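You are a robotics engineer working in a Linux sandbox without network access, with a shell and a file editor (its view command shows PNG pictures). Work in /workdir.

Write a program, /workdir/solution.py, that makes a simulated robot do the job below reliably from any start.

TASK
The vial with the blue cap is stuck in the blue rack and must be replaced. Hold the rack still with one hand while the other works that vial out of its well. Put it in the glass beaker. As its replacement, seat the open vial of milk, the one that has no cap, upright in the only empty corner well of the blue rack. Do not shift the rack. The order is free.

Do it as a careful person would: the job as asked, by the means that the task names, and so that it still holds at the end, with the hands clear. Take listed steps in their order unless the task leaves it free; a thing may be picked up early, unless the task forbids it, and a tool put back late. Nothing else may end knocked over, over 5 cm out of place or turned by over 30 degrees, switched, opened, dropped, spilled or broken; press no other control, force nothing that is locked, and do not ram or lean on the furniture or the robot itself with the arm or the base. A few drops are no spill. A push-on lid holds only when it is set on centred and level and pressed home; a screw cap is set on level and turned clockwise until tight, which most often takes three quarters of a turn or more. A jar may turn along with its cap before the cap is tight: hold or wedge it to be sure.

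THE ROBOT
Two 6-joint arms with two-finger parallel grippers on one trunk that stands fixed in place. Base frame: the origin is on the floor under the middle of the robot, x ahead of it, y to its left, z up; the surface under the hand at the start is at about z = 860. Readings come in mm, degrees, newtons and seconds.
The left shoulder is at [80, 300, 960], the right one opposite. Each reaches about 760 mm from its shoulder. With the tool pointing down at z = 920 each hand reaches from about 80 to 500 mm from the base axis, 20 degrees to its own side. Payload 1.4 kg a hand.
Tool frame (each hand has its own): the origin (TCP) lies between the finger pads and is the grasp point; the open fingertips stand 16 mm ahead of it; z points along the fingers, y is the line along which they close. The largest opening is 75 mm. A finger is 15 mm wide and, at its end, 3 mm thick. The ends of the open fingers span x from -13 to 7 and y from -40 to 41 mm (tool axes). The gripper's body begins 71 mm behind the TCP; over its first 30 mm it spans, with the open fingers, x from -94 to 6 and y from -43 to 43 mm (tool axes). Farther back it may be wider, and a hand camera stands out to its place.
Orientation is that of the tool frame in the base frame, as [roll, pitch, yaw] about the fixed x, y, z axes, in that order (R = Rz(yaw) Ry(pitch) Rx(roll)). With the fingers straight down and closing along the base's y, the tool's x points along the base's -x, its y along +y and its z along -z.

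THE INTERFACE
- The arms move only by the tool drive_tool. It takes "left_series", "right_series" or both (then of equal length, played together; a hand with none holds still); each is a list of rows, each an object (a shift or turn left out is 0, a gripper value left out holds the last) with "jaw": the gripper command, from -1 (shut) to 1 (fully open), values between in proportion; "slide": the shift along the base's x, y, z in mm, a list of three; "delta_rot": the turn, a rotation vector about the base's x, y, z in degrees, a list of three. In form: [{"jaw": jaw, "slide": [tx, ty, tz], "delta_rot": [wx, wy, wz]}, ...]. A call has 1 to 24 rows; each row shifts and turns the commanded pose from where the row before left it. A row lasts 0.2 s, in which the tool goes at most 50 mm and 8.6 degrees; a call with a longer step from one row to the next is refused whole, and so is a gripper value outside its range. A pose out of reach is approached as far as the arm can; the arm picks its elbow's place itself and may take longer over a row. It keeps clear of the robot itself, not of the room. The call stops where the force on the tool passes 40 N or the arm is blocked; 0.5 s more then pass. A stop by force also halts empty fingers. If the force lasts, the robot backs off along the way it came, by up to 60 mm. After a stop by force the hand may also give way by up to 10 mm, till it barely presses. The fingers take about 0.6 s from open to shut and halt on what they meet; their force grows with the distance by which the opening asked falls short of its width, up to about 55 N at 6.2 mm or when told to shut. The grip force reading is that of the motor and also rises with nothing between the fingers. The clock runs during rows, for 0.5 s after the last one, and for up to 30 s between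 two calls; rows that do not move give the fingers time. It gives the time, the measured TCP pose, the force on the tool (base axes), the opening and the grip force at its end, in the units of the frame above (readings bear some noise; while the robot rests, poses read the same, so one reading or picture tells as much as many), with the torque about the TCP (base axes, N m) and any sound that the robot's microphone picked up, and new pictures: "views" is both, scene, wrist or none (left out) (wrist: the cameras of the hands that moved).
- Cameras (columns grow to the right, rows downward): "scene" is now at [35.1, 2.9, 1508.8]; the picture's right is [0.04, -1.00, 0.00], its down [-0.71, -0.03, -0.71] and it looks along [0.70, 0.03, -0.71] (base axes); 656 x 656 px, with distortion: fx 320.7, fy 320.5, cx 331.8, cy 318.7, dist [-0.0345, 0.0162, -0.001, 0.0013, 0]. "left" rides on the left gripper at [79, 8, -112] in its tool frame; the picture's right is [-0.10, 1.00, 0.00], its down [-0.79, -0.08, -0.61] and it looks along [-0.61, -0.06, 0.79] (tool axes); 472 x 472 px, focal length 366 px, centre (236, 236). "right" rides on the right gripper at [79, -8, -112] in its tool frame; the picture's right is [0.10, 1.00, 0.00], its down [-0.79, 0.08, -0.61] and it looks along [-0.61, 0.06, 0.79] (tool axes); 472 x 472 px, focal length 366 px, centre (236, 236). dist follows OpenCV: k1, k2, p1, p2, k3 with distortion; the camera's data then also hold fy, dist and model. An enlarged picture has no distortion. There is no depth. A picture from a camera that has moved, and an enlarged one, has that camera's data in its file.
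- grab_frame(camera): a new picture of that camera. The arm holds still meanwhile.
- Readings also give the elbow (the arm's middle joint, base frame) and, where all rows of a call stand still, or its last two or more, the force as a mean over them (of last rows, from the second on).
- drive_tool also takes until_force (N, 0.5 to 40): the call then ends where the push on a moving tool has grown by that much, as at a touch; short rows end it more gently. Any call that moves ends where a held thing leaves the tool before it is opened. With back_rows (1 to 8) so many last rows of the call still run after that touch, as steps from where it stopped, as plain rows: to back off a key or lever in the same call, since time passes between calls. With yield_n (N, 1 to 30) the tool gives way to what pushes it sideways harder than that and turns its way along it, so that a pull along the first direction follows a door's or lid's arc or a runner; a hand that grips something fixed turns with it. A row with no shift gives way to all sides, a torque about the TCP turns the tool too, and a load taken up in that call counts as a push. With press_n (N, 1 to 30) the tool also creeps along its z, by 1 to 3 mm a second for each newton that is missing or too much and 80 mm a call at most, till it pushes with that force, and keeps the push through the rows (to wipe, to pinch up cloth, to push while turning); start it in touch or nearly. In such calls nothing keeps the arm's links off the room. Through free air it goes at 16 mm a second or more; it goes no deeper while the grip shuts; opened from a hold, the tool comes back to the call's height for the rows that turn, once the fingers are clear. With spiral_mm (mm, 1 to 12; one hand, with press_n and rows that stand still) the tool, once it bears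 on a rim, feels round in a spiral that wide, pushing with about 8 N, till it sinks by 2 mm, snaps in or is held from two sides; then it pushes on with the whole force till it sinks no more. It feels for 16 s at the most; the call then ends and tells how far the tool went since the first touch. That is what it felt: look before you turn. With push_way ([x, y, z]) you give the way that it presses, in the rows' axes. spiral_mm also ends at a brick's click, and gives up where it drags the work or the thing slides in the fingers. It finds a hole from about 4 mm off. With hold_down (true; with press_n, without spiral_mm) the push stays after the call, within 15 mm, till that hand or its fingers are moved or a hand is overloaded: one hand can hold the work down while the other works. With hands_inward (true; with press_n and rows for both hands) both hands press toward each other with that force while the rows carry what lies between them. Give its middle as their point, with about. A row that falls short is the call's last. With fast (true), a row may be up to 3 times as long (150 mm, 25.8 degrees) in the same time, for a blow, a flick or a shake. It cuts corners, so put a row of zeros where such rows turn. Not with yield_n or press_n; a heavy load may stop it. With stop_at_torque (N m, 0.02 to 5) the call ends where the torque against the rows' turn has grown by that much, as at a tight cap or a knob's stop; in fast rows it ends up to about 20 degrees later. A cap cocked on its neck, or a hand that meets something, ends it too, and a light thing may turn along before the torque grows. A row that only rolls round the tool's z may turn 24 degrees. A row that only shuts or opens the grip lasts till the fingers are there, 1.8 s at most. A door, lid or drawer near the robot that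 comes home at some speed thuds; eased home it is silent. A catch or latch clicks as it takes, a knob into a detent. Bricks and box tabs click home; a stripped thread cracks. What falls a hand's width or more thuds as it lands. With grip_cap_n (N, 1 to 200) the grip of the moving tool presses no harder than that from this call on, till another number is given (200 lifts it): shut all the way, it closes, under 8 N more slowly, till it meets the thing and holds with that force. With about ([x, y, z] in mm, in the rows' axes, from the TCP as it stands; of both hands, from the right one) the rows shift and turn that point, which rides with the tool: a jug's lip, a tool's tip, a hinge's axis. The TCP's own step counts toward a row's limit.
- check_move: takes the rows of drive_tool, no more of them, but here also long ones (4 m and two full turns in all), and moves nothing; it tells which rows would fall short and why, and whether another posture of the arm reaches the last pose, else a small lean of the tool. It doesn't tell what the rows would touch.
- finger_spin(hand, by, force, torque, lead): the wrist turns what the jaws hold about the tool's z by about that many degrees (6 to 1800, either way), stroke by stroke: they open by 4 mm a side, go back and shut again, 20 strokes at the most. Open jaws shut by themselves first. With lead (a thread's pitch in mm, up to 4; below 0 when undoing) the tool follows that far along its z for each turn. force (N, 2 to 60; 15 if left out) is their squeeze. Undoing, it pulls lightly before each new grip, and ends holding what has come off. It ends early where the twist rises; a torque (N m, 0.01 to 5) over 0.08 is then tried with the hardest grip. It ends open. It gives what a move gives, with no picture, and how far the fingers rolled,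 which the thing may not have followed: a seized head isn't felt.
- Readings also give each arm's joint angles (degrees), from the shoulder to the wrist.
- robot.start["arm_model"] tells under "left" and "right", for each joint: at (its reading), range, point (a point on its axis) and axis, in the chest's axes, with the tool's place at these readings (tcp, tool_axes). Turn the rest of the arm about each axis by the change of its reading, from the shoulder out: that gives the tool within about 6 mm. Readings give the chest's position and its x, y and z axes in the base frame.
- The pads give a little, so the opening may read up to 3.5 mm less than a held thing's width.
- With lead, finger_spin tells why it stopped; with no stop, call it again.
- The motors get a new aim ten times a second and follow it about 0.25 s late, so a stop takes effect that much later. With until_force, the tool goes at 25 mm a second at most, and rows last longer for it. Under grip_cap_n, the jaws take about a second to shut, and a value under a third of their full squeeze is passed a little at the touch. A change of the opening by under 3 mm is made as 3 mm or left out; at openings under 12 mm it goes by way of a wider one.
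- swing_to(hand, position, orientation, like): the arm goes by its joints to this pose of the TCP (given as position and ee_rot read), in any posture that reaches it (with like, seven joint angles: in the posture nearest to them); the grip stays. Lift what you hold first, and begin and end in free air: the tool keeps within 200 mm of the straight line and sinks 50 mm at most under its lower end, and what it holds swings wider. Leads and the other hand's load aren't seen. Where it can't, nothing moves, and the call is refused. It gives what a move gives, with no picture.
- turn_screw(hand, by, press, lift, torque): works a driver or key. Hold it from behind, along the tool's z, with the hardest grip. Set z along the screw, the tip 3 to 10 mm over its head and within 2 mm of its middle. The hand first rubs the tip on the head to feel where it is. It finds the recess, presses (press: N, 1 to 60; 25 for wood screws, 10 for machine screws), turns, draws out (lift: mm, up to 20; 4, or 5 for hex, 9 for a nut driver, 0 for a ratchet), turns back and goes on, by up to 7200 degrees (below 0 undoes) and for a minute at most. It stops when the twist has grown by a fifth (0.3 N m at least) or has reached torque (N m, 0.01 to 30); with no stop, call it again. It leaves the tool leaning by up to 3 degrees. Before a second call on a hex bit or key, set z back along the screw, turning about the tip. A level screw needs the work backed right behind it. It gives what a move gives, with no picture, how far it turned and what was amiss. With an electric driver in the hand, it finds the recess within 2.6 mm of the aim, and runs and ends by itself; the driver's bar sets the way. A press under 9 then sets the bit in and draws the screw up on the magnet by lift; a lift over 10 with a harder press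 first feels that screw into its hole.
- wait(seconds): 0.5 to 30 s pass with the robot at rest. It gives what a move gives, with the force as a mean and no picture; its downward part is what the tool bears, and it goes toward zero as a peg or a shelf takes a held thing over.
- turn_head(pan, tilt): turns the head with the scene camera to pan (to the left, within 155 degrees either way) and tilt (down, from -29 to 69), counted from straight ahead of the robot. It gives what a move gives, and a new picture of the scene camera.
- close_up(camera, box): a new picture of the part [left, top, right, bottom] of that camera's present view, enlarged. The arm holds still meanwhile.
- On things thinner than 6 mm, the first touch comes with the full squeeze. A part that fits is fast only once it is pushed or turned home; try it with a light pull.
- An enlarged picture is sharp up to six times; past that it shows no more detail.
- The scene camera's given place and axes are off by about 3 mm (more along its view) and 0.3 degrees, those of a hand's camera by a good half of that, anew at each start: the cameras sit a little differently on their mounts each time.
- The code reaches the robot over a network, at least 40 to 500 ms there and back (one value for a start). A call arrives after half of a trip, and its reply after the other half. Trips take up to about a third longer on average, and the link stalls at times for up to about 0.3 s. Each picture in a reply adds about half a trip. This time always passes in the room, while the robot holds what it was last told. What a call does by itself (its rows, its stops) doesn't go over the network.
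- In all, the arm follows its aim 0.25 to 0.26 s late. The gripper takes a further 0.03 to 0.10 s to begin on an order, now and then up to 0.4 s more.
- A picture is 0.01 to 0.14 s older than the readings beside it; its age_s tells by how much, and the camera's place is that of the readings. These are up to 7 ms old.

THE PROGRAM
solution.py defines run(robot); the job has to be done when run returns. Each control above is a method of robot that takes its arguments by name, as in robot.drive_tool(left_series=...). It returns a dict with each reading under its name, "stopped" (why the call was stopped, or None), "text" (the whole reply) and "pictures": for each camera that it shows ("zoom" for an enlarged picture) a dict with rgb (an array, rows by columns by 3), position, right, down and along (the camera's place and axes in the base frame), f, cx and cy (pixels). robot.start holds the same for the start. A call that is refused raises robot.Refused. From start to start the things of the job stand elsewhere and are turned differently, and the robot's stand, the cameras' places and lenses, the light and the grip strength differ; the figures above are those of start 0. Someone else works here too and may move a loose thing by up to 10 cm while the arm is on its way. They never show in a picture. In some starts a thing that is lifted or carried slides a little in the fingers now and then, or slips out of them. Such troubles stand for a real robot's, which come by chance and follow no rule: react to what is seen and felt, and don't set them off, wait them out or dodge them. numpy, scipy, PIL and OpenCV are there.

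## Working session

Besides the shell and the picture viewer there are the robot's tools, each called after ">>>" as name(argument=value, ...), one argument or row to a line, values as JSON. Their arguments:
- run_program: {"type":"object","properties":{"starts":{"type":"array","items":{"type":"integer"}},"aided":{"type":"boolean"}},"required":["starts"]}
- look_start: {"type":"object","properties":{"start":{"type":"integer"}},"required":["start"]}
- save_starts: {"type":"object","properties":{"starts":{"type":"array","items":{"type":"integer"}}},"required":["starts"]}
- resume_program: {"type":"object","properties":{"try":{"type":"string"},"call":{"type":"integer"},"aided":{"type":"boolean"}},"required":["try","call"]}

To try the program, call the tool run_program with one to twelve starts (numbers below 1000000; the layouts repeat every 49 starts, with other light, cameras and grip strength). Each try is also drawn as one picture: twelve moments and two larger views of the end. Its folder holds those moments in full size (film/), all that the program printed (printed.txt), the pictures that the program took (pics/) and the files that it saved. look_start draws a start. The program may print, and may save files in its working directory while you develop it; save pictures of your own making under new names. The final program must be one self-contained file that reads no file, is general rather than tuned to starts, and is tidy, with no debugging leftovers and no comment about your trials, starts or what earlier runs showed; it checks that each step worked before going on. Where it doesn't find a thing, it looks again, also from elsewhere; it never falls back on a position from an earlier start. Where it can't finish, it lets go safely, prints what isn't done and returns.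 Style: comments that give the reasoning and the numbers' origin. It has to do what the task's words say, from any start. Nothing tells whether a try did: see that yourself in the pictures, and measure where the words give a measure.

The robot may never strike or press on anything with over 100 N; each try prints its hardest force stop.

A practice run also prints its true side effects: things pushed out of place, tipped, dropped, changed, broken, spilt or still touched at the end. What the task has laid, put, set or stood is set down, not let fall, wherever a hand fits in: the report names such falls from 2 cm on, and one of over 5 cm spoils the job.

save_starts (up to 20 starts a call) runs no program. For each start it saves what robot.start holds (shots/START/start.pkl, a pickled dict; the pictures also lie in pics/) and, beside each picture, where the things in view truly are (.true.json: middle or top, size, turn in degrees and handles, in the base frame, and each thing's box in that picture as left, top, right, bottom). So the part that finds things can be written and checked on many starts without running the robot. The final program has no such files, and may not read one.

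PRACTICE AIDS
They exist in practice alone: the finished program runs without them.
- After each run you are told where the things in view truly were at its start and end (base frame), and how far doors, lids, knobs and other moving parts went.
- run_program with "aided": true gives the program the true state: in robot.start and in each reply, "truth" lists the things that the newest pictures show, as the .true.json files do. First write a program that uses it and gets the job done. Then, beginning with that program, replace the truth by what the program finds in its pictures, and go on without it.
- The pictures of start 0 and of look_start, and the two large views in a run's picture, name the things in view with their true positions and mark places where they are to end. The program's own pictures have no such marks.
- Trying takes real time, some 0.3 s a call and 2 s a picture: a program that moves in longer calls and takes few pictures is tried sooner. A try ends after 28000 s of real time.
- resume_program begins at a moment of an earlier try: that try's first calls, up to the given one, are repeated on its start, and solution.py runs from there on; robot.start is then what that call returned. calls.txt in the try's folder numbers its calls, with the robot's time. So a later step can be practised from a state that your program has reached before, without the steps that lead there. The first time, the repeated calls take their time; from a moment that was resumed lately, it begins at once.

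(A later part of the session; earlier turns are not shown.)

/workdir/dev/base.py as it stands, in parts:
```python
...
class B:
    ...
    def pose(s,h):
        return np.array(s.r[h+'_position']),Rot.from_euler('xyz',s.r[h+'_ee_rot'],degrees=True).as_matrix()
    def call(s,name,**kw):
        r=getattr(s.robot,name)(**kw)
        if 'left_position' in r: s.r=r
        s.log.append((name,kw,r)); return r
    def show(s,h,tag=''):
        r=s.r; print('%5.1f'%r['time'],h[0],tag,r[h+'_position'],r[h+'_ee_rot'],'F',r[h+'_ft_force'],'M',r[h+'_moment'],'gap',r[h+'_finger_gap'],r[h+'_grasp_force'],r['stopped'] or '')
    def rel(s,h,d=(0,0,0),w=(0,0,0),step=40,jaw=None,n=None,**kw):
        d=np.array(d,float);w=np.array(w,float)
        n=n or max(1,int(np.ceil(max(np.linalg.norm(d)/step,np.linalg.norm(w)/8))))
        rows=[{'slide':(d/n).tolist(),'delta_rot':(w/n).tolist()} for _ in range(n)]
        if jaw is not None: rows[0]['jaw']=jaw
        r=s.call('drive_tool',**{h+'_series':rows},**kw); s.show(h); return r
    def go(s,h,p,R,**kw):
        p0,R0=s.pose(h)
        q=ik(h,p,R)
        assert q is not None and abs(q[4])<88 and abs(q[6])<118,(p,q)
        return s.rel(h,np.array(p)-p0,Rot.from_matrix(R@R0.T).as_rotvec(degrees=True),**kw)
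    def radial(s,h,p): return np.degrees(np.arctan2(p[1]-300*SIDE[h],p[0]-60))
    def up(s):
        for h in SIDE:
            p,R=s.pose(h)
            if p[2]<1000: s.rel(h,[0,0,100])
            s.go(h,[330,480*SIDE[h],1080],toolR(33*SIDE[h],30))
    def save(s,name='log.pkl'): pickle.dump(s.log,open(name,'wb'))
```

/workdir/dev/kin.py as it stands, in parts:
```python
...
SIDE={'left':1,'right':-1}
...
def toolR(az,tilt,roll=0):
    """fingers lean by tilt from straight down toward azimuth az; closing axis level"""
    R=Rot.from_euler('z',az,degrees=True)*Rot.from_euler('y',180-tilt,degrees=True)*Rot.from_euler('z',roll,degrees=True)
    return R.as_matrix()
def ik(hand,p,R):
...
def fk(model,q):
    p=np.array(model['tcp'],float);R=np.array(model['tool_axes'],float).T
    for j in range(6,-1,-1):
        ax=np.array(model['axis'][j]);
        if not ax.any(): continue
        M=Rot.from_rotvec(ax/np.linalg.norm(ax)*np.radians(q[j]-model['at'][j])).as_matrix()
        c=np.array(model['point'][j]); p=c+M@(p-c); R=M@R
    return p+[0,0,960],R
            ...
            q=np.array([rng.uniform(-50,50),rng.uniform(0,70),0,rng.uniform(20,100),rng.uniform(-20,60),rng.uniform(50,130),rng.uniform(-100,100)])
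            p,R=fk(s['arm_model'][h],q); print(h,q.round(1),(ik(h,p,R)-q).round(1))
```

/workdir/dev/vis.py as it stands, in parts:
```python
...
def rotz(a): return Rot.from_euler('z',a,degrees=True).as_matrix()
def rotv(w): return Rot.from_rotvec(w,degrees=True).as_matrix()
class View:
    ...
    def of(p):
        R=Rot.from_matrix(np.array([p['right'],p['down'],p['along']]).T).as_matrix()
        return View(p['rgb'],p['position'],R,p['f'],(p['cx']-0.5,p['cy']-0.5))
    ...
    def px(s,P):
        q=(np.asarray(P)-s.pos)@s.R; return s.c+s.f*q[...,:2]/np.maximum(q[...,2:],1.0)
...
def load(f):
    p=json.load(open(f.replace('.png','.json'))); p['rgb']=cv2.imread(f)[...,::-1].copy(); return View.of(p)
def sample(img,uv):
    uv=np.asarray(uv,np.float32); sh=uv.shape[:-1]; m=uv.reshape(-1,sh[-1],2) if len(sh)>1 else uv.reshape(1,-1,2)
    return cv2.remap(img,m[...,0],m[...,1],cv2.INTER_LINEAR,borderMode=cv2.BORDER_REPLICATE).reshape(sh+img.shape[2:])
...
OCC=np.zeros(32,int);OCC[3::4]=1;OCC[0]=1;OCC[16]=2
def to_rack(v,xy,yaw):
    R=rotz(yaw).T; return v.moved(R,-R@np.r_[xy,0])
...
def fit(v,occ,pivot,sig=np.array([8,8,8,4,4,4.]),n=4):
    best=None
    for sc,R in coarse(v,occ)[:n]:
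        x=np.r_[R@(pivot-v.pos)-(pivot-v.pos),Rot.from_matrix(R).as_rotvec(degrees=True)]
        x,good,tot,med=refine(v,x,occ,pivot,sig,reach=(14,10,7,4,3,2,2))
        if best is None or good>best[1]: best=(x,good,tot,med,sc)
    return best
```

View /workdir/dev/a.png

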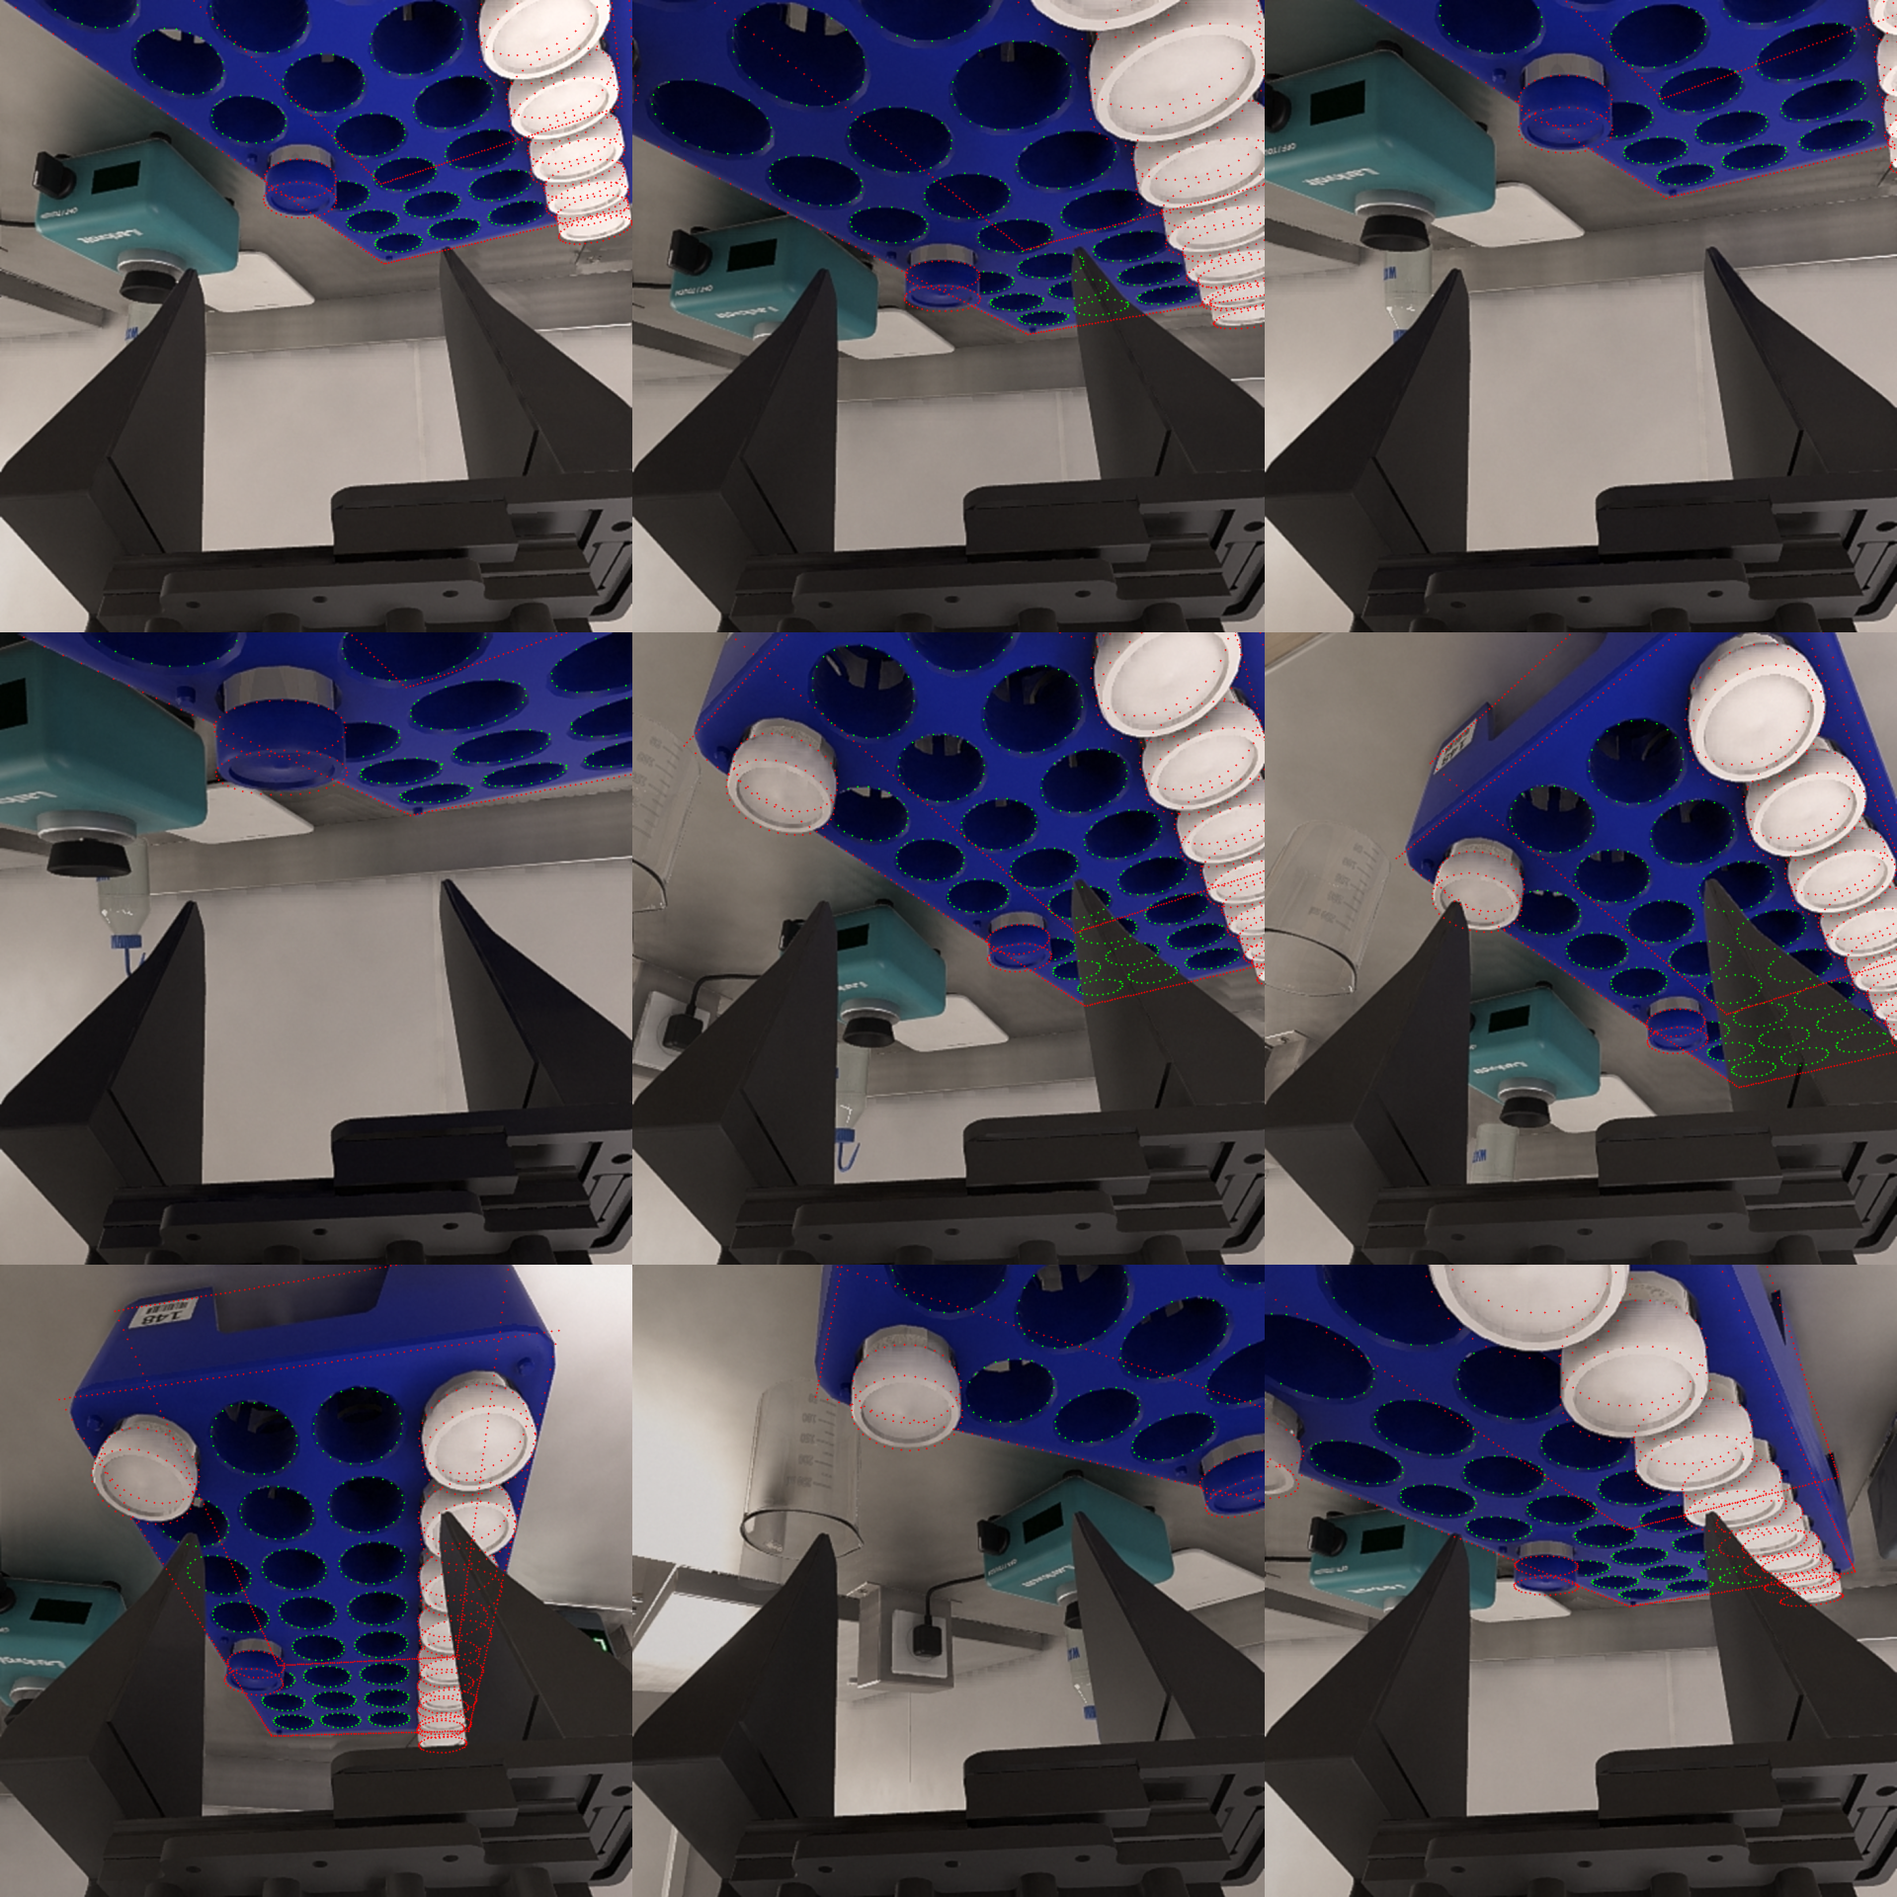

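```bash
cd /workdir; cat > solution.py <<'E'
import sys; sys.path.insert(0,'/workdir/dev')
from base import *
from vis import View
def run(robot):
    b=B(robot); b.up()
    b.go('right',[400,-150,1200],toolR(45,70))
    p=np.array([420,90,1330.])
    r=b.call('turn_head',pan=0,tilt=22)
    c=np.array(r['pictures']['scene']['position'])
    los=p-[0,70,0]-c; los/=np.linalg.norm(los)
    z=np.array([0,1.,0]); z-=los*(z@los); z/=np.linalg.norm(z)
    R0=np.c_[np.cross(-los,z),-los,z]
    for roll,jaw in ((0,1),(0,0.0),(-80,0.0),(-80,-1),(-80,1)):
        R=R0@Rot.from_euler('z',roll,degrees=True).as_matrix()
        print(ik('right',p,R))
        b.go('right',p,R,jaw=jaw); b.go('right',p,R,views='wrist')
        b.call('close_up',camera='scene',box=[215,200,475,460])
    b.save()
E
```

```text
(no output)
```

>>> run_program(
  starts=[11],
  aided=true,
)

```text
start 11: the program crashed; ended at 12 s after 6 calls; force stops 0; side effects: none; picture: runs/007_start11/film.png
truly, at the start (base frame, mm): sample rack middle [526.0, 164.0, 903.0], turned -93.0 degrees; lab beaker middle [521.0, -163.0, 907.0], turned -88.0 degrees; spare vial middle [439.0, -78.0, 898.0], turned 169.0 degrees; sample vial middle [465.0, 328.0, 923.0], turned -3.0 degrees; vial cap middle [465.0, 328.0, 958.0], turned -3.0 degrees; vial cap middle [456.0, 144.0, 958.0], turned -3.0 degrees; sample vial middle [600.0, 276.0, 923.0], turned -3.0 degrees; sample vial middle [603.0, 322.0, 923.0], turned -3.0 degrees; sample vial middle [598.0, 230.0, 923.0], turned -3.0 degrees; vial cap middle [600.0, 276.0, 958.0], turned -3.0 degrees; vial cap middle [603.0, 322.0, 958.0], turned -3.0 degrees; vial cap middle [598.0, 230.0, 958.0], turned -3.0 degrees; sample vial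 middle [596.0, 184.0, 923.0], turned -3.0 degrees; vial cap middle [596.0, 184.0, 958.0], turned -3.0 degrees; mixer switch middle [648.0, -90.0, 896.0], turned to 0.0 degrees (shut 0.0, open 60.0); sample vial middle [594.0, 138.0, 923.0], turned -3.0 degrees
truly, at the end (base frame, mm): sample rack middle [526.0, 164.0, 903.0], turned -93.0 degrees; spare vial middle [456.0, 144.0, 923.0], turned -3.0 degrees; lab beaker middle [521.0, -163.0, 907.0], turned -88.0 degrees; spare vial middle [439.0, -78.0, 898.0], turned 169.0 degrees; tray 5 rack front left well top [449.0, 6.0, 885.0], turned -93.0 degrees; vial cap middle [465.0, 328.0, 958.0], turned -3.0 degrees; sample vial middle [465.0, 328.0, 923.0], turned -3.0 degrees; vial cap middle [603.0, 322.0, 958.0], turned -3.0 degrees; vial cap middle [587.0, 0.0, 958.0], turned -3.0 degrees; right bay front latch middle [642.0, 575.0, 984.0], turned to 90.0 degrees (shut 0.0, open 90.0); sample vial middle [603.0, 322.0, 923.0], turned -3.0 degrees; vial cap middle [600.0, 276.0, 958.0], turned -3.0 degrees; vial cap middle [590.0, 46.0, 958.0], turned -3.0 degrees; sample vial middle [587.0, 0.0, 923.0], turned -3.0 degrees; sample vial middle [600.0, 276.0, 923.0], turned -3.0 degrees; vial cap middle [456.0, 144.0, 958.0], turned -3.0 degrees
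truly, parts that move: mixer switch turns from 0 (shut) to 60 (open) degrees: 0 at the start, 0 to 0 on the way, 0 at the end; right bay front latch turns from 0 (shut) to 90 (open) degrees: 90 at the start, 90 to 90 on the way, 90 at the end; right bench drawer slides from 0 (shut) to 360 (open) mm: 0 at the start, 0 to 0 on the way, 0 at the end; count button slides from 0 (shut) to 3 (open) mm: -0 at the start, -0 to -0 on the way, -0 at the end
  1.3 l  [306.1, 300.3, 982.4] [179.8, -0.3, 179.7] F [-0.1, -0.8, -3.7] M [0.01, -0.1, 0.0] gap 75.0 0.0 
  3.4 l  [329.3, 478.5, 1080.1] [179.6, 29.7, -147.6] F [-2.4, -1.1, -4.9] M [0.02, 0.03, 0.04] gap 75.0 0.1 
  4.9 r  [400.3, -295.2, 980.7] [179.5, -0.2, -179.3] F [-3.0, -0.5, -2.6] M [-0.01, -0.02, 0.06] gap 75.0 0.1 
  6.9 r  [328.1, -481.4, 1079.6] [-179.7, 30.0, 146.9] F [4.6, -3.1, 5.7] M [0.01, 0.1, -0.03] gap 75.0 0.1 
 10.2 r  [398.2, -151.1, 1201.0] [177.5, 69.7, -137.7] F [-3.7, 0.5, -6.3] M [-0.02, -0.02, -0.13] gap 75.0 0.0 
None
Traceback (most recent call last):
  File "solution.py", line 16, in run
    b.go('right',p,R,jaw=jaw); b.go('right',p,R,views='wrist')
    ~~~~^^^^^^^^^^^^^^^^^^^^^
  File "/workdir/dev/base.py", line 26, in go
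    assert q is not None and abs(q[4])<88 and abs(q[6])<118,(p,q)
           ^^^^^^^^^^^^^^^^^^^^^^^^^^^^^^^^^^^^^^^^^^^^^^^^
AssertionError: (array([ 420.,   90., 1330.]), None)
```

```bash
cd /workdir; cat > solution.py <<'E'
import sys; sys.path.insert(0,'/workdir/dev')
from base import *
from vis import View
def run(robot):
    b=B(robot); b.up()
    for p,az,t in [([480,20,1050],45,35),([470,60,1040],60,40),([490,20,1020],30,35),([440,0,1030],70,30),([500,80,1020],45,48)]:
        b.go('right',p,toolR(az,t),views='wrist')
    b.go('right',[400,-100,1150],toolR(45,70))
    p=np.array([380,40,1240.])
    r=b.call('turn_head',pan=0,tilt=35)
    c=np.array(r['pictures']['scene']['position'])
    los=p-[0,60,0]-c; los/=np.linalg.norm(los)
    z=np.array([0,1.,0]); z-=los*(z@los); z/=np.linalg.norm(z)
    R0=np.c_[np.cross(-los,z),-los,z]
    for roll,jaw in ((0,1),(0,0.0),(-85,0.0),(-85,-1),(-85,1)):
        R=R0@Rot.from_euler('z',roll,degrees=True).as_matrix()
        print(ik('right',p,R))
        b.go('right',p,R,jaw=jaw); b.go('right',p,R,views='wrist')
        b.call('close_up',camera='scene',box=[225,220,465,460])
    b.save()
E
python3 - <<'E'
import sys; sys.path.insert(0,'/workdir/dev')
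from base import *
for p,az,t in [([480,20,1050],45,35),([470,60,1040],60,40),([490,20,1020],30,35),([440,0,1030],70,30),([500,80,1020],45,48)]: print(ik('right',p,toolR(az,t)))
p=np.array([380,40,1240.]);c=np.array([35,0,1510.])
los=p-[0,60,0]-c; los/=np.linalg.norm(los)
z=np.array([0,1.,0]); z-=los*(z@los); z/=np.linalg.norm(z)
R0=np.c_[np.cross(-los,z),-los,z];print(R0)
for roll in (0,-85,85): print(ik('right',p,R0@Rot.from_euler('z',roll,degrees=True).as_matrix()))
E
```

```text
[36.3 46.3  0.  26.5 72.5 85.  -7.1]
[ 38.5  43.    0.   37.1  61.9  76.3 -16.8]
[37.5 42.5  0.  41.  61.8 94.3  6.1]
[ 35.2  37.4   0.   44.7  72.5  73.4 -31. ]
[40.  38.6  0.  54.3 39.1 86.3 -3.3]
[[-0.6 -0.8  0. ]
 [-0.   0.   1. ]
 [-0.8  0.6 -0. ]]
[27.   9.8  0.  79.5  4.1 29.1 35.1]
[ 31.9  -1.7   0.   93.    1.6  34.  -49.4]
[ 26.1   9.7   0.   92.9  -9.2  28.2 120. ]
```

>>> run_program(
  starts=[11],
  aided=true,
)

```text
start 11: the program ran to its end; ended at 41 s after 26 calls; force stops 0; side effects: none; picture: runs/008_start11/film.png
truly, at the start (base frame, mm): sample rack middle [526.0, 164.0, 903.0], turned -93.0 degrees; lab beaker middle [521.0, -163.0, 907.0], turned -88.0 degrees; spare vial middle [439.0, -78.0, 898.0], turned 169.0 degrees; sample vial middle [465.0, 328.0, 923.0], turned -3.0 degrees; vial cap middle [465.0, 328.0, 958.0], turned -3.0 degrees; vial cap middle [456.0, 144.0, 958.0], turned -3.0 degrees; sample vial middle [600.0, 276.0, 923.0], turned -3.0 degrees; sample vial middle [603.0, 322.0, 923.0], turned -3.0 degrees; sample vial middle [598.0, 230.0, 923.0], turned -3.0 degrees; vial cap middle [600.0, 276.0, 958.0], turned -3.0 degrees; vial cap middle [603.0, 322.0, 958.0], turned -3.0 degrees; vial cap middle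 [598.0, 230.0, 958.0], turned -3.0 degrees; sample vial middle [596.0, 184.0, 923.0], turned -3.0 degrees; vial cap middle [596.0, 184.0, 958.0], turned -3.0 degrees; mixer switch middle [648.0, -90.0, 896.0], turned to 0.0 degrees (shut 0.0, open 60.0); sample vial middle [594.0, 138.0, 923.0], turned -3.0 degrees
truly, at the end (base frame, mm): sample rack middle [526.0, 164.0, 903.0], turned -93.0 degrees; spare vial middle [456.0, 144.0, 923.0], turned -3.0 degrees; lab beaker middle [521.0, -163.0, 907.0], turned -88.0 degrees; spare vial middle [439.0, -78.0, 898.0], turned 169.0 degrees; vial cap middle [465.0, 328.0, 958.0], turned -3.0 degrees; sample vial middle [465.0, 328.0, 923.0], turned -3.0 degrees; vial cap middle [456.0, 144.0, 958.0], turned -3.0 degrees; vial cap middle [603.0, 322.0, 958.0], turned -3.0 degrees; vial cap middle [590.0, 46.0, 958.0], turned -3.0 degrees; vial cap middle [587.0, 0.0, 958.0], turned -3.0 degrees; right bay front latch middle [642.0, 575.0, 984.0], turned to 90.0 degrees (shut 0.0, open 90.0); vial cap middle [592.0, 92.0, 958.0], turned -3.0 degrees; sample vial middle [603.0, 322.0, 923.0], turned -3.0 degrees; vial cap middle [600.0, 276.0, 958.0], turned -3.0 degrees; vial cap middle [594.0, 138.0, 958.0], turned -3.0 degrees; sample vial middle [600.0, 276.0, 923.0], turned -3.0 degrees
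truly, parts that move: mixer switch turns from 0 (shut) to 60 (open) degrees: 0 at the start, 0 to 0 on the way, 0 at the end; right bay front latch turns from 0 (shut) to 90 (open) degrees: 90 at the start, 90 to 90 on the way, 90 at the end; right bench drawer slides from 0 (shut) to 360 (open) mm: 0 at the start, 0 to 0 on the way, 0 at the end; count button slides from 0 (shut) to 3 (open) mm: -0 at the start, -0 to -0 on the way, -0 at the end
  1.3 l  [306.0, 300.3, 982.6] [179.8, -0.3, 179.7] F [-2.7, -0.8, -3.7] M [0.01, -0.09, 0.0] gap 75.0 0.0 
  3.4 l  [329.4, 478.5, 1079.3] [179.6, 29.7, -147.7] F [-2.3, -1.1, -4.5] M [-0.01, 0.07, 0.04] gap 75.0 0.1 
  4.9 r  [399.9, -295.2, 980.6] [179.5, -0.2, -179.3] F [-3.4, -0.4, -3.8] M [0.0, -0.05, 0.04] gap 75.0 0.0 
  6.9 r  [328.4, -481.8, 1080.7] [180.0, 29.9, 146.7] F [5.1, -2.1, 5.9] M [-0.05, 0.15, -0.09] gap 75.0 0.1 
 10.6 r  [480.2, 21.5, 1058.5] [-179.7, 36.7, -135.1] F [-8.6, -6.5, -6.8] M [0.0, -0.09, -0.09] gap 75.0 0.1 
 12.1 r  [471.1, 55.6, 1029.8] [179.5, 38.1, -120.4] F [9.3, 7.1, 4.2] M [-0.08, 0.1, -0.08] gap 75.0 0.0 
 14.1 r  [487.3, 24.8, 1023.0] [-180.0, 35.7, -149.1] F [-8.4, -7.1, -5.9] M [0.07, -0.06, 0.11] gap 75.0 0.0 
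 16.1 r  [441.9, -1.3, 1029.3] [-180.0, 30.1, -110.7] F [2.9, 4.2, 1.3] M [-0.05, -0.03, -0.13] gap 75.0 0.1 
 18.2 r  [499.8, 76.9, 1030.4] [-179.5, 48.8, -134.0] F [6.6, 5.0, 3.5] M [-0.07, 0.03, 0.1] gap 75.0 0.0 
 20.4 r  [403.9, -97.9, 1144.3] [179.1, 69.1, -136.3] F [1.4, 1.6, 1.1] M [0.01, 0.01, -0.11] gap 75.0 0.1 
[26.9 10.   0.  79.3  4.1 28.9 37. ]
 24.6 r  [376.3, 36.8, 1238.6] [92.7, 50.0, 179.7] F [-5.7, -2.6, -4.4] M [-0.07, 0.03, -0.1] gap 75.0 0.1 
 25.7 r  [379.2, 40.7, 1240.9] [92.4, 50.4, 179.6] F [-3.4, -2.5, -3.5] M [0.02, -0.04, 0.0] gap 75.0 0.1 
[26.9 10.   0.  79.3  4.1 28.9 37. ]
 27.5 r  [381.1, 40.6, 1240.2] [92.3, 50.1, 180.0] F [-2.0, 0.1, -1.5] M [0.01, -0.13, -0.03] gap 38.0 0.0 
 28.6 r  [380.5, 41.0, 1240.4] [92.3, 50.0, -179.9] F [0.8, 0.6, 0.3] M [0.03, 0.0, -0.02] gap 38.0 0.1 
[ 31.8  -1.4   0.   92.4   2.   33.8 -47.5]
 32.4 r  [380.8, 40.0, 1236.2] [-93.0, 45.9, -4.2] F [4.0, 0.1, 2.2] M [-0.02, 0.07, 0.07] gap 38.0 0.0 
 33.5 r  [380.5, 41.0, 1237.2] [-92.8, 45.5, -4.0] F [1.1, -0.2, -0.2] M [-0.01, 0.03, 0.09] gap 38.0 0.1 
[ 31.8  -1.4   0.   92.4   2.   33.8 -47.5]
 35.8 r  [380.6, 40.7, 1241.3] [-92.0, 44.5, -3.4] F [3.1, 1.8, 1.2] M [-0.06, 0.08, 0.0] gap 0.0 42.2 
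 36.9 r  [380.1, 40.7, 1239.7] [-92.3, 44.6, -3.7] F [1.3, 0.3, -0.2] M [0.02, -0.02, 0.02] gap 0.0 42.5 
[ 31.8  -1.4   0.   92.4   2.   33.8 -47.5]
 38.7 r  [380.0, 40.1, 1240.7] [-92.0, 45.1, -3.5] F [6.1, 3.2, 4.9] M [-0.08, 0.14, -0.01] gap 74.7 0.1 
 39.7 r  [379.3, 39.1, 1239.8] [-92.5, 45.3, -3.8] F [5.1, 2.9, 4.2] M [-0.03, 0.07, 0.02] gap 74.7 0.0
```

```bash
cd /workdir; ls runs/008_start11; cat > dev/t2.py <<'E'
import sys,glob,time,pickle; sys.path.insert(0,'dev')
from vis import *
from kin import *
from scipy.optimize import least_squares
np.set_printoptions(precision=1,suppress=True,linewidth=200)
log=pickle.load(open(glob.glob('runs/008_start11/**/log.pkl',recursive=True)[0],'rb'))
model=pickle.load(open('shots/11/start.pkl','rb'))['arm_model']['right']
h='right';obs=[];rack=([526.2,163.8],-92.9)
def pose(r): return np.array(r[h+'_position']),Rot.from_euler('xyz',r[h+'_ee_rot'],degrees=True).as_matrix()
for name,kw,r in log:
    if h in r.get('pictures',{}) and r[h+'_position'][2]<1100:
        v0=View.of(r['pictures'][h]);v=to_rack(v0,*rack);p,R=pose(r)
        print('cam in tool',(v0.pos-p)@R,(R.T@v0.R).T.round(4).tolist())
        Rz=rotz(rack[1]);tcp=Rz.T@(p-np.r_[rack[0],0])
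        x,good,tot,med,sc=fit(v,OCC,tcp)
        q=np.array(r[h+'_joint angles']);pf,Rf=fk(model,q)
        print(Rz@x[:3],Rz@x[3:],good,tot,round(med,2),'fk-read',pf-p,Rot.from_matrix(Rf@R.T).as_rotvec(degrees=True))
        obs.append((q,np.r_[Rz@x[:3],Rz@x[3:]]))
def err(q,d):
    p,R=fk(model,q);p2,R2=fk(model,q+np.insert(d,2,0));return np.r_[p2-p,Rot.from_matrix(R2@R.T).as_rotvec(degrees=True)]
W=np.array([1,1,1,3,3,3.])
s=least_squares(lambda d:np.concatenate([(err(q,d)-x)*W for q,x in obs]+[d/3]),np.zeros(6));print(s.x.round(2).tolist())
for q,x in obs: print(x-err(q,s.x))
ims=[];last=None
for name,kw,r in log:
    if h+'_position' in r: last=r
    if 'zoom' in r.get('pictures',{}):
        v=View.of(r['pictures']['zoom']);p,R=pose(last);e=err(np.array(last[h+'_joint angles']),s.x);p=p+e[:3];R=rotv(e[3:])@R
        side=len(ims)<2;k=3
        A,Z=np.meshgrid(np.arange(-130,130,1/k),np.arange(40,-260,-1/k))
        yy=[40,19,0,0,0][len(ims)]
        P=np.stack([A,0*A,Z],-1) if side else np.stack([0*A,A,Z],-1)
        im=sample(v.rgb[...,::-1].copy(),v.px(p+P@R.T)); im=(255*(im/255.)**0.6).astype(np.uint8)
        for a in range(-120,130,20): cv2.line(im,((a+130)*k,0),((a+130)*k,900),(0,255,0) if a else (0,0,255),1); cv2.putText(im,str(a),((a+130)*k,12),0,0.4,(0,255,255))
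        for z in range(-240,40,20): cv2.line(im,(0,(40-z)*k),(780,(40-z)*k),(0,255,0) if z else (0,0,255),1); cv2.putText(im,str(z),(0,(40-z)*k),0,0.4,(0,255,255))
        print('cam in tool',(v.pos-p)@R); ims.append(im)
cv2.imwrite('dev/a.png',np.vstack([np.hstack(ims[:2]),np.hstack(ims[3:5])]))
E
python3 dev/t2.py
```

```text
calls.txt
film
film.png
log.pkl
pics
printed.txt
solution.py
cam in tool [  79.3   -7.  -112.6] [[0.0967, 0.9953, 0.0007], [-0.7867, 0.0769, -0.6125], [-0.6096, 0.0587, 0.7905]]
[  0.9 -11.4 -17.2] [-2.6  2.8 -1.3] 309 473 0.56 fk-read [-0.3 -0.1 -0.2] [-0.   0.1 -0. ]
cam in tool [  79.    -7.2 -112.1] [[0.0963, 0.9954, -0.0002], [-0.7864, 0.0759, -0.613], [-0.6101, 0.0592, 0.7901]]
[  3.6 -10.   -9.6] [-2.1  1.7 -1.6] 293 436 0.49 fk-read [-0.1  0.4 -0.2] [ 0.1  0.  -0. ]
cam in tool [  79.1   -7.2 -112.5] [[0.0971, 0.9953, -0.001], [-0.7864, 0.0762, -0.613], [-0.61, 0.0603, 0.7901]]
[ 1.4 -9.8 -9.9] [-1.9  1.5 -1.4] 246 373 0.5 fk-read [-0.3  0.6 -0.1] [0.  0.  0.1]
cam in tool [  78.6   -7.2 -112.2] [[0.0968, 0.9953, 0.0008], [-0.7872, 0.077, -0.6118], [-0.609, 0.0586, 0.791]]
[ 1.9 -7.3 -8.4] [-2.   1.7 -1.1] 391 489 0.46 fk-read [-0.3  0.4 -0.1] [-0.1  0.   0. ]
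cam in tool [  79.4   -7.2 -112. ] [[0.0966, 0.9953, 0.0014], [-0.7866, 0.0771, -0.6126], [-0.6098, 0.0581, 0.7904]]
[  4.   -9.3 -10.3] [-1.8  1.6 -1.3] 222 336 0.53 fk-read [ 0.1  0.1 -0.4] [ 0.  -0.  -0.1]
[-0.76, 2.14, -2.37, 3.05, 0.75, 0.15]
[-0.9 -1.6 -5.9 -0.5  0.9  0. ]
[ 1.1 -0.4  1.8  0.1 -0.3 -0.3]
[-0.8  0.1  0.7  0.2 -0.4 -0.1]
[ 0.2  1.9  0.2  0.2 -0.3  0.1]
[-0.6 -0.5  2.3  0.3 -0.3  0.1]
cam in tool [ 20.3 449.7 -77.1]
cam in tool [ 24.3 451.4 -73.6]
cam in tool [-449.3   64.1  -79.2]
cam in tool [-448.4   58.1  -77.7]
cam in tool [-447.1   63.3  -76.2]
```

View /workdir/dev/a.png

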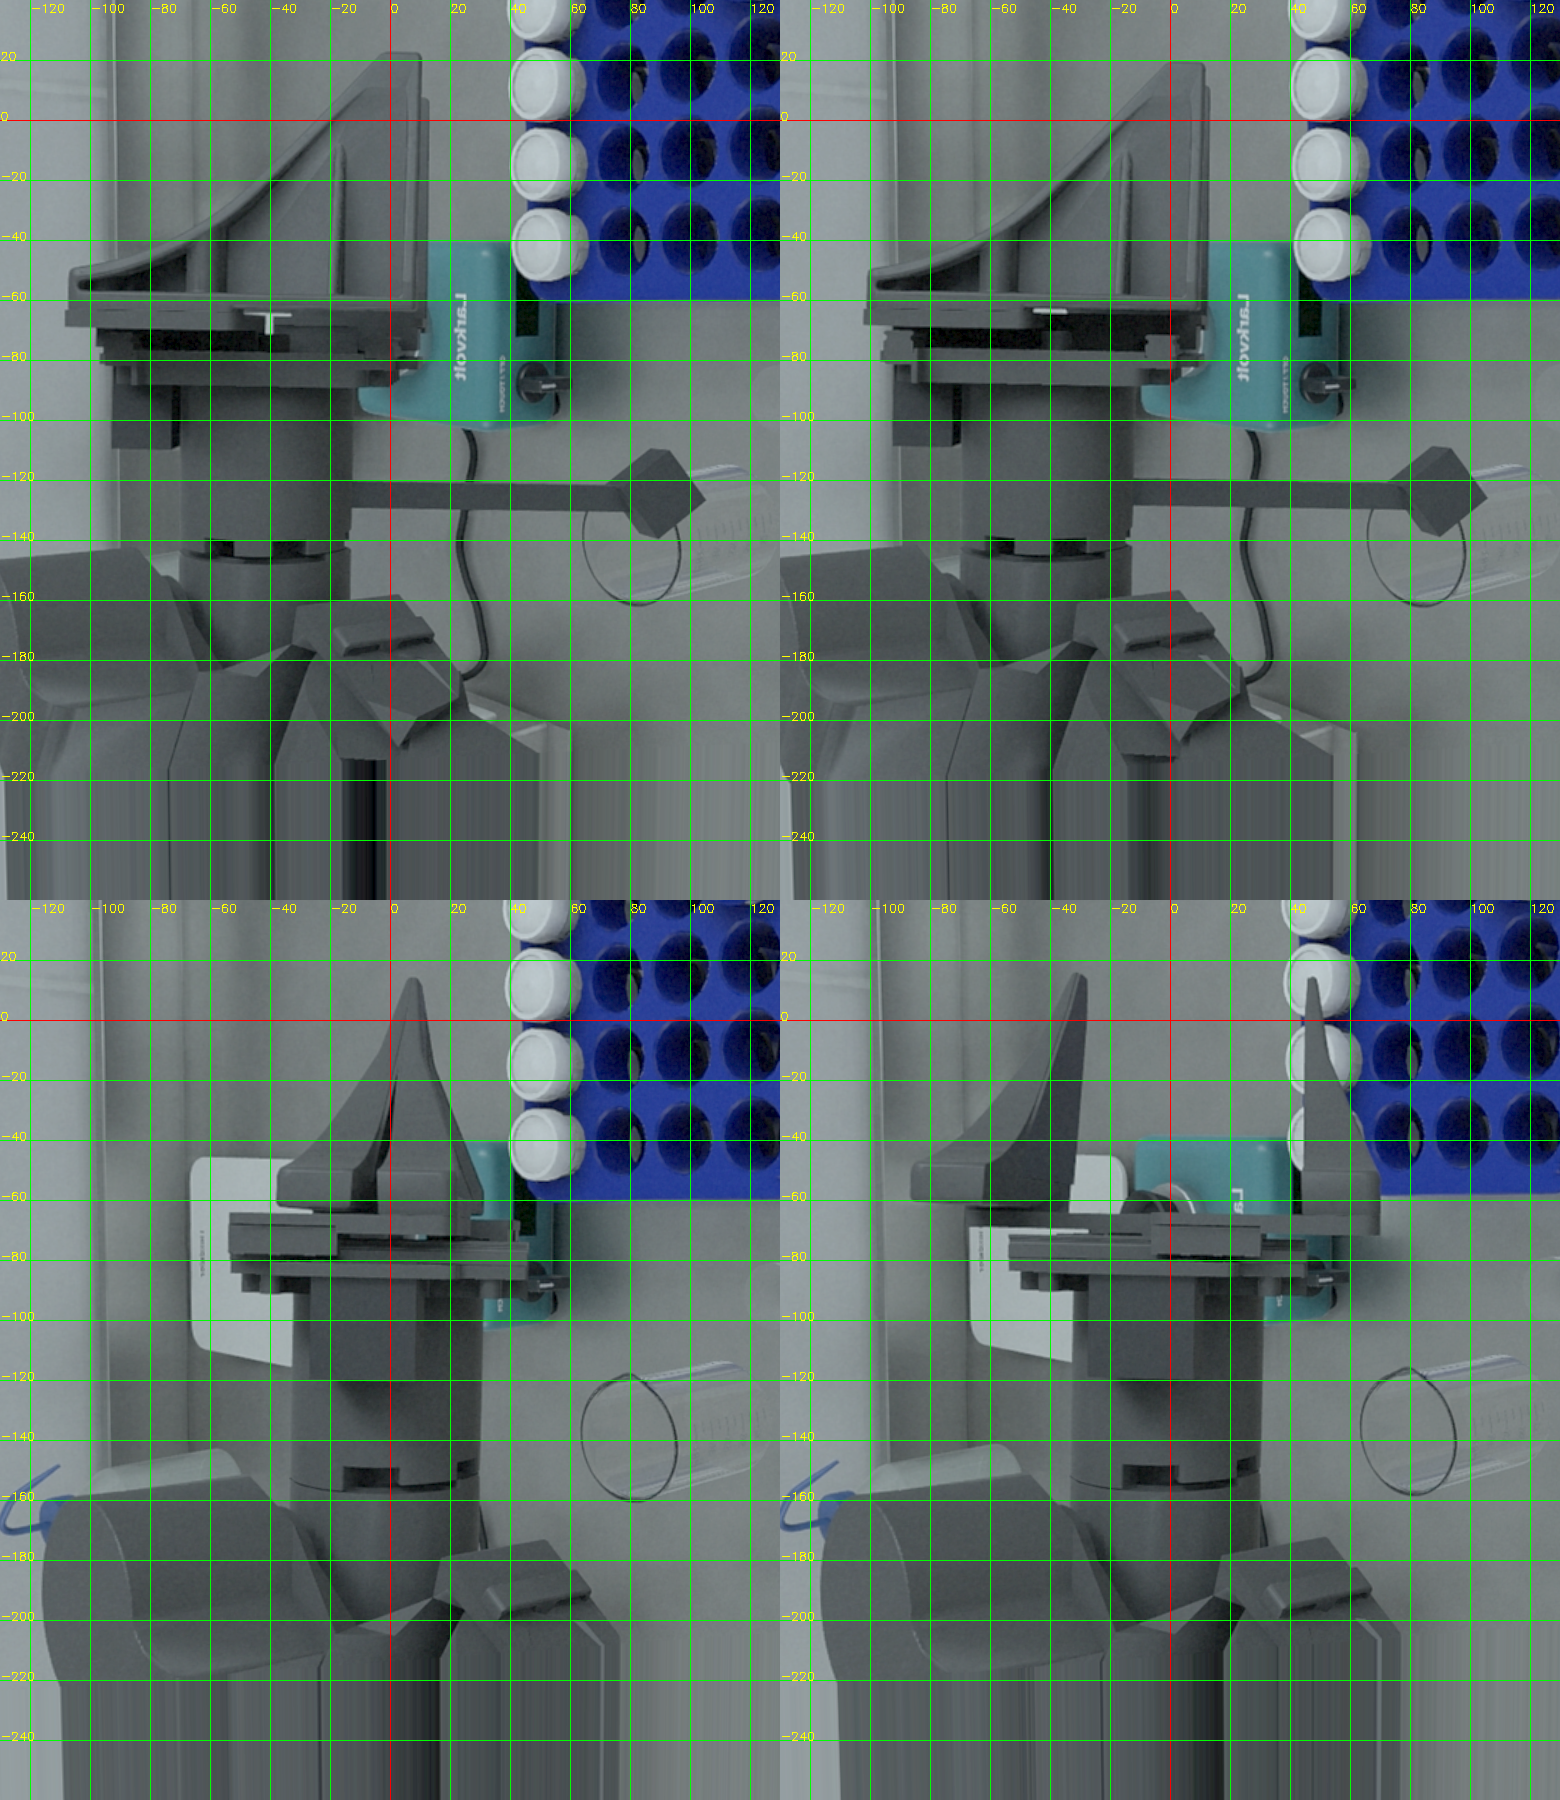

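```bash
cd /workdir; cat >> dev/base.py <<'E'

from vis import View,to_rack,fit,OCC,rotz,rotv,TOP
class C(B):
    def __init__(s,robot):
        super().__init__(robot); s.e={h:np.zeros(6) for h in SIDE}
        t=[x for x in robot.start.get('truth',[]) if x['name']=='sample rack']
        s.rack=(t[0]['centre'][:2],t[0]['yaw']) if t else None; s.occ=OCC.copy()
    def rk(s,u,v,z): return rotz(s.rack[1])@[u,v,z]+np.r_[s.rack[0],0]
    def true(s,h):
        p,R=s.pose(h); return p+s.e[h][:3],rotv(s.e[h][3:])@R
    def look(s,h):
        r=s.r if h in s.r.get('pictures',{}) else s.call('grab_frame',camera=h)
        v=to_rack(View.of(r['pictures'][h]),*s.rack);p,R=s.pose(h);Rz=rotz(s.rack[1])
        x,good,tot,med,sc=fit(v,s.occ,Rz.T@(p-np.r_[s.rack[0],0]))
        e=np.r_[Rz@x[:3],Rz@x[3:]]
        if good>30: s.e[h]=e
        print('   look',h,e,good,tot,'true',s.true(h)[0])
    def to(s,h,p,R,n=1,tol=1.2,**kw):
        for i in range(n):
            s.go(h,np.array(p)-s.e[h][:3],rotv(-s.e[h][3:])@R,**kw)
            if np.linalg.norm(s.true(h)[0]-p)<tol: break
    def truth(s):
        for x in s.r.get('truth',[]):
            if x['name'] in('sample rack','spare vial','lab beaker'): print('      ',x['name'],x['centre'],x['yaw'],x['tilt'],end='')
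        print()
E
cat > solution.py <<'E'
import sys; sys.path.insert(0,'/workdir/dev')
from base import *
def run(robot):
    b=C(robot); b.up()
    hp=b.rk(138,-46,TOP); RR=toolR(b.radial('right',hp),32)
    tip=RR@[0,0,16]
    b.to('right',hp-tip+[0,0,70],RR,jaw=-1,views='wrist'); b.look('right')
    b.to('right',hp-tip+[0,0,15],RR,n=2,views='wrist'); b.look('right')
    g=b.rk(23,-69,962); RL=toolR(b.radial('left',g),20)
    b.to('left',g+[0,0,70],RL,views='wrist'); b.look('left')
    b.to('left',g+[0,0,25],RL,views='wrist'); b.look('left')
    b.to('right',hp-tip+[0,0,8],RR,n=3,views='wrist'); b.look('right')
    b.rel('right',n=6,press_n=22,push_way=[0,0,-1],hold_down=True,views='wrist'); print(b.r['text'].split('head pan')[1]); b.look('right')
    b.to('left',g+[0,0,6],RL,n=2,step=10,views='wrist'); b.look('left')
    b.to('left',g,RL,n=3,step=10,views='wrist'); b.look('left')
    b.rel('left',jaw=-1,views='both'); b.look('left'); b.truth()
    for i in range(14):
        b.call('drive_tool',left_series=[{'slide':[0,0,3]},{},{},{}],views='wrist'); b.show('left'); b.show('right'); b.look('left'); b.truth()
        if b.r['stopped']: break
    b.save()
E
```

```text
(no output)
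```

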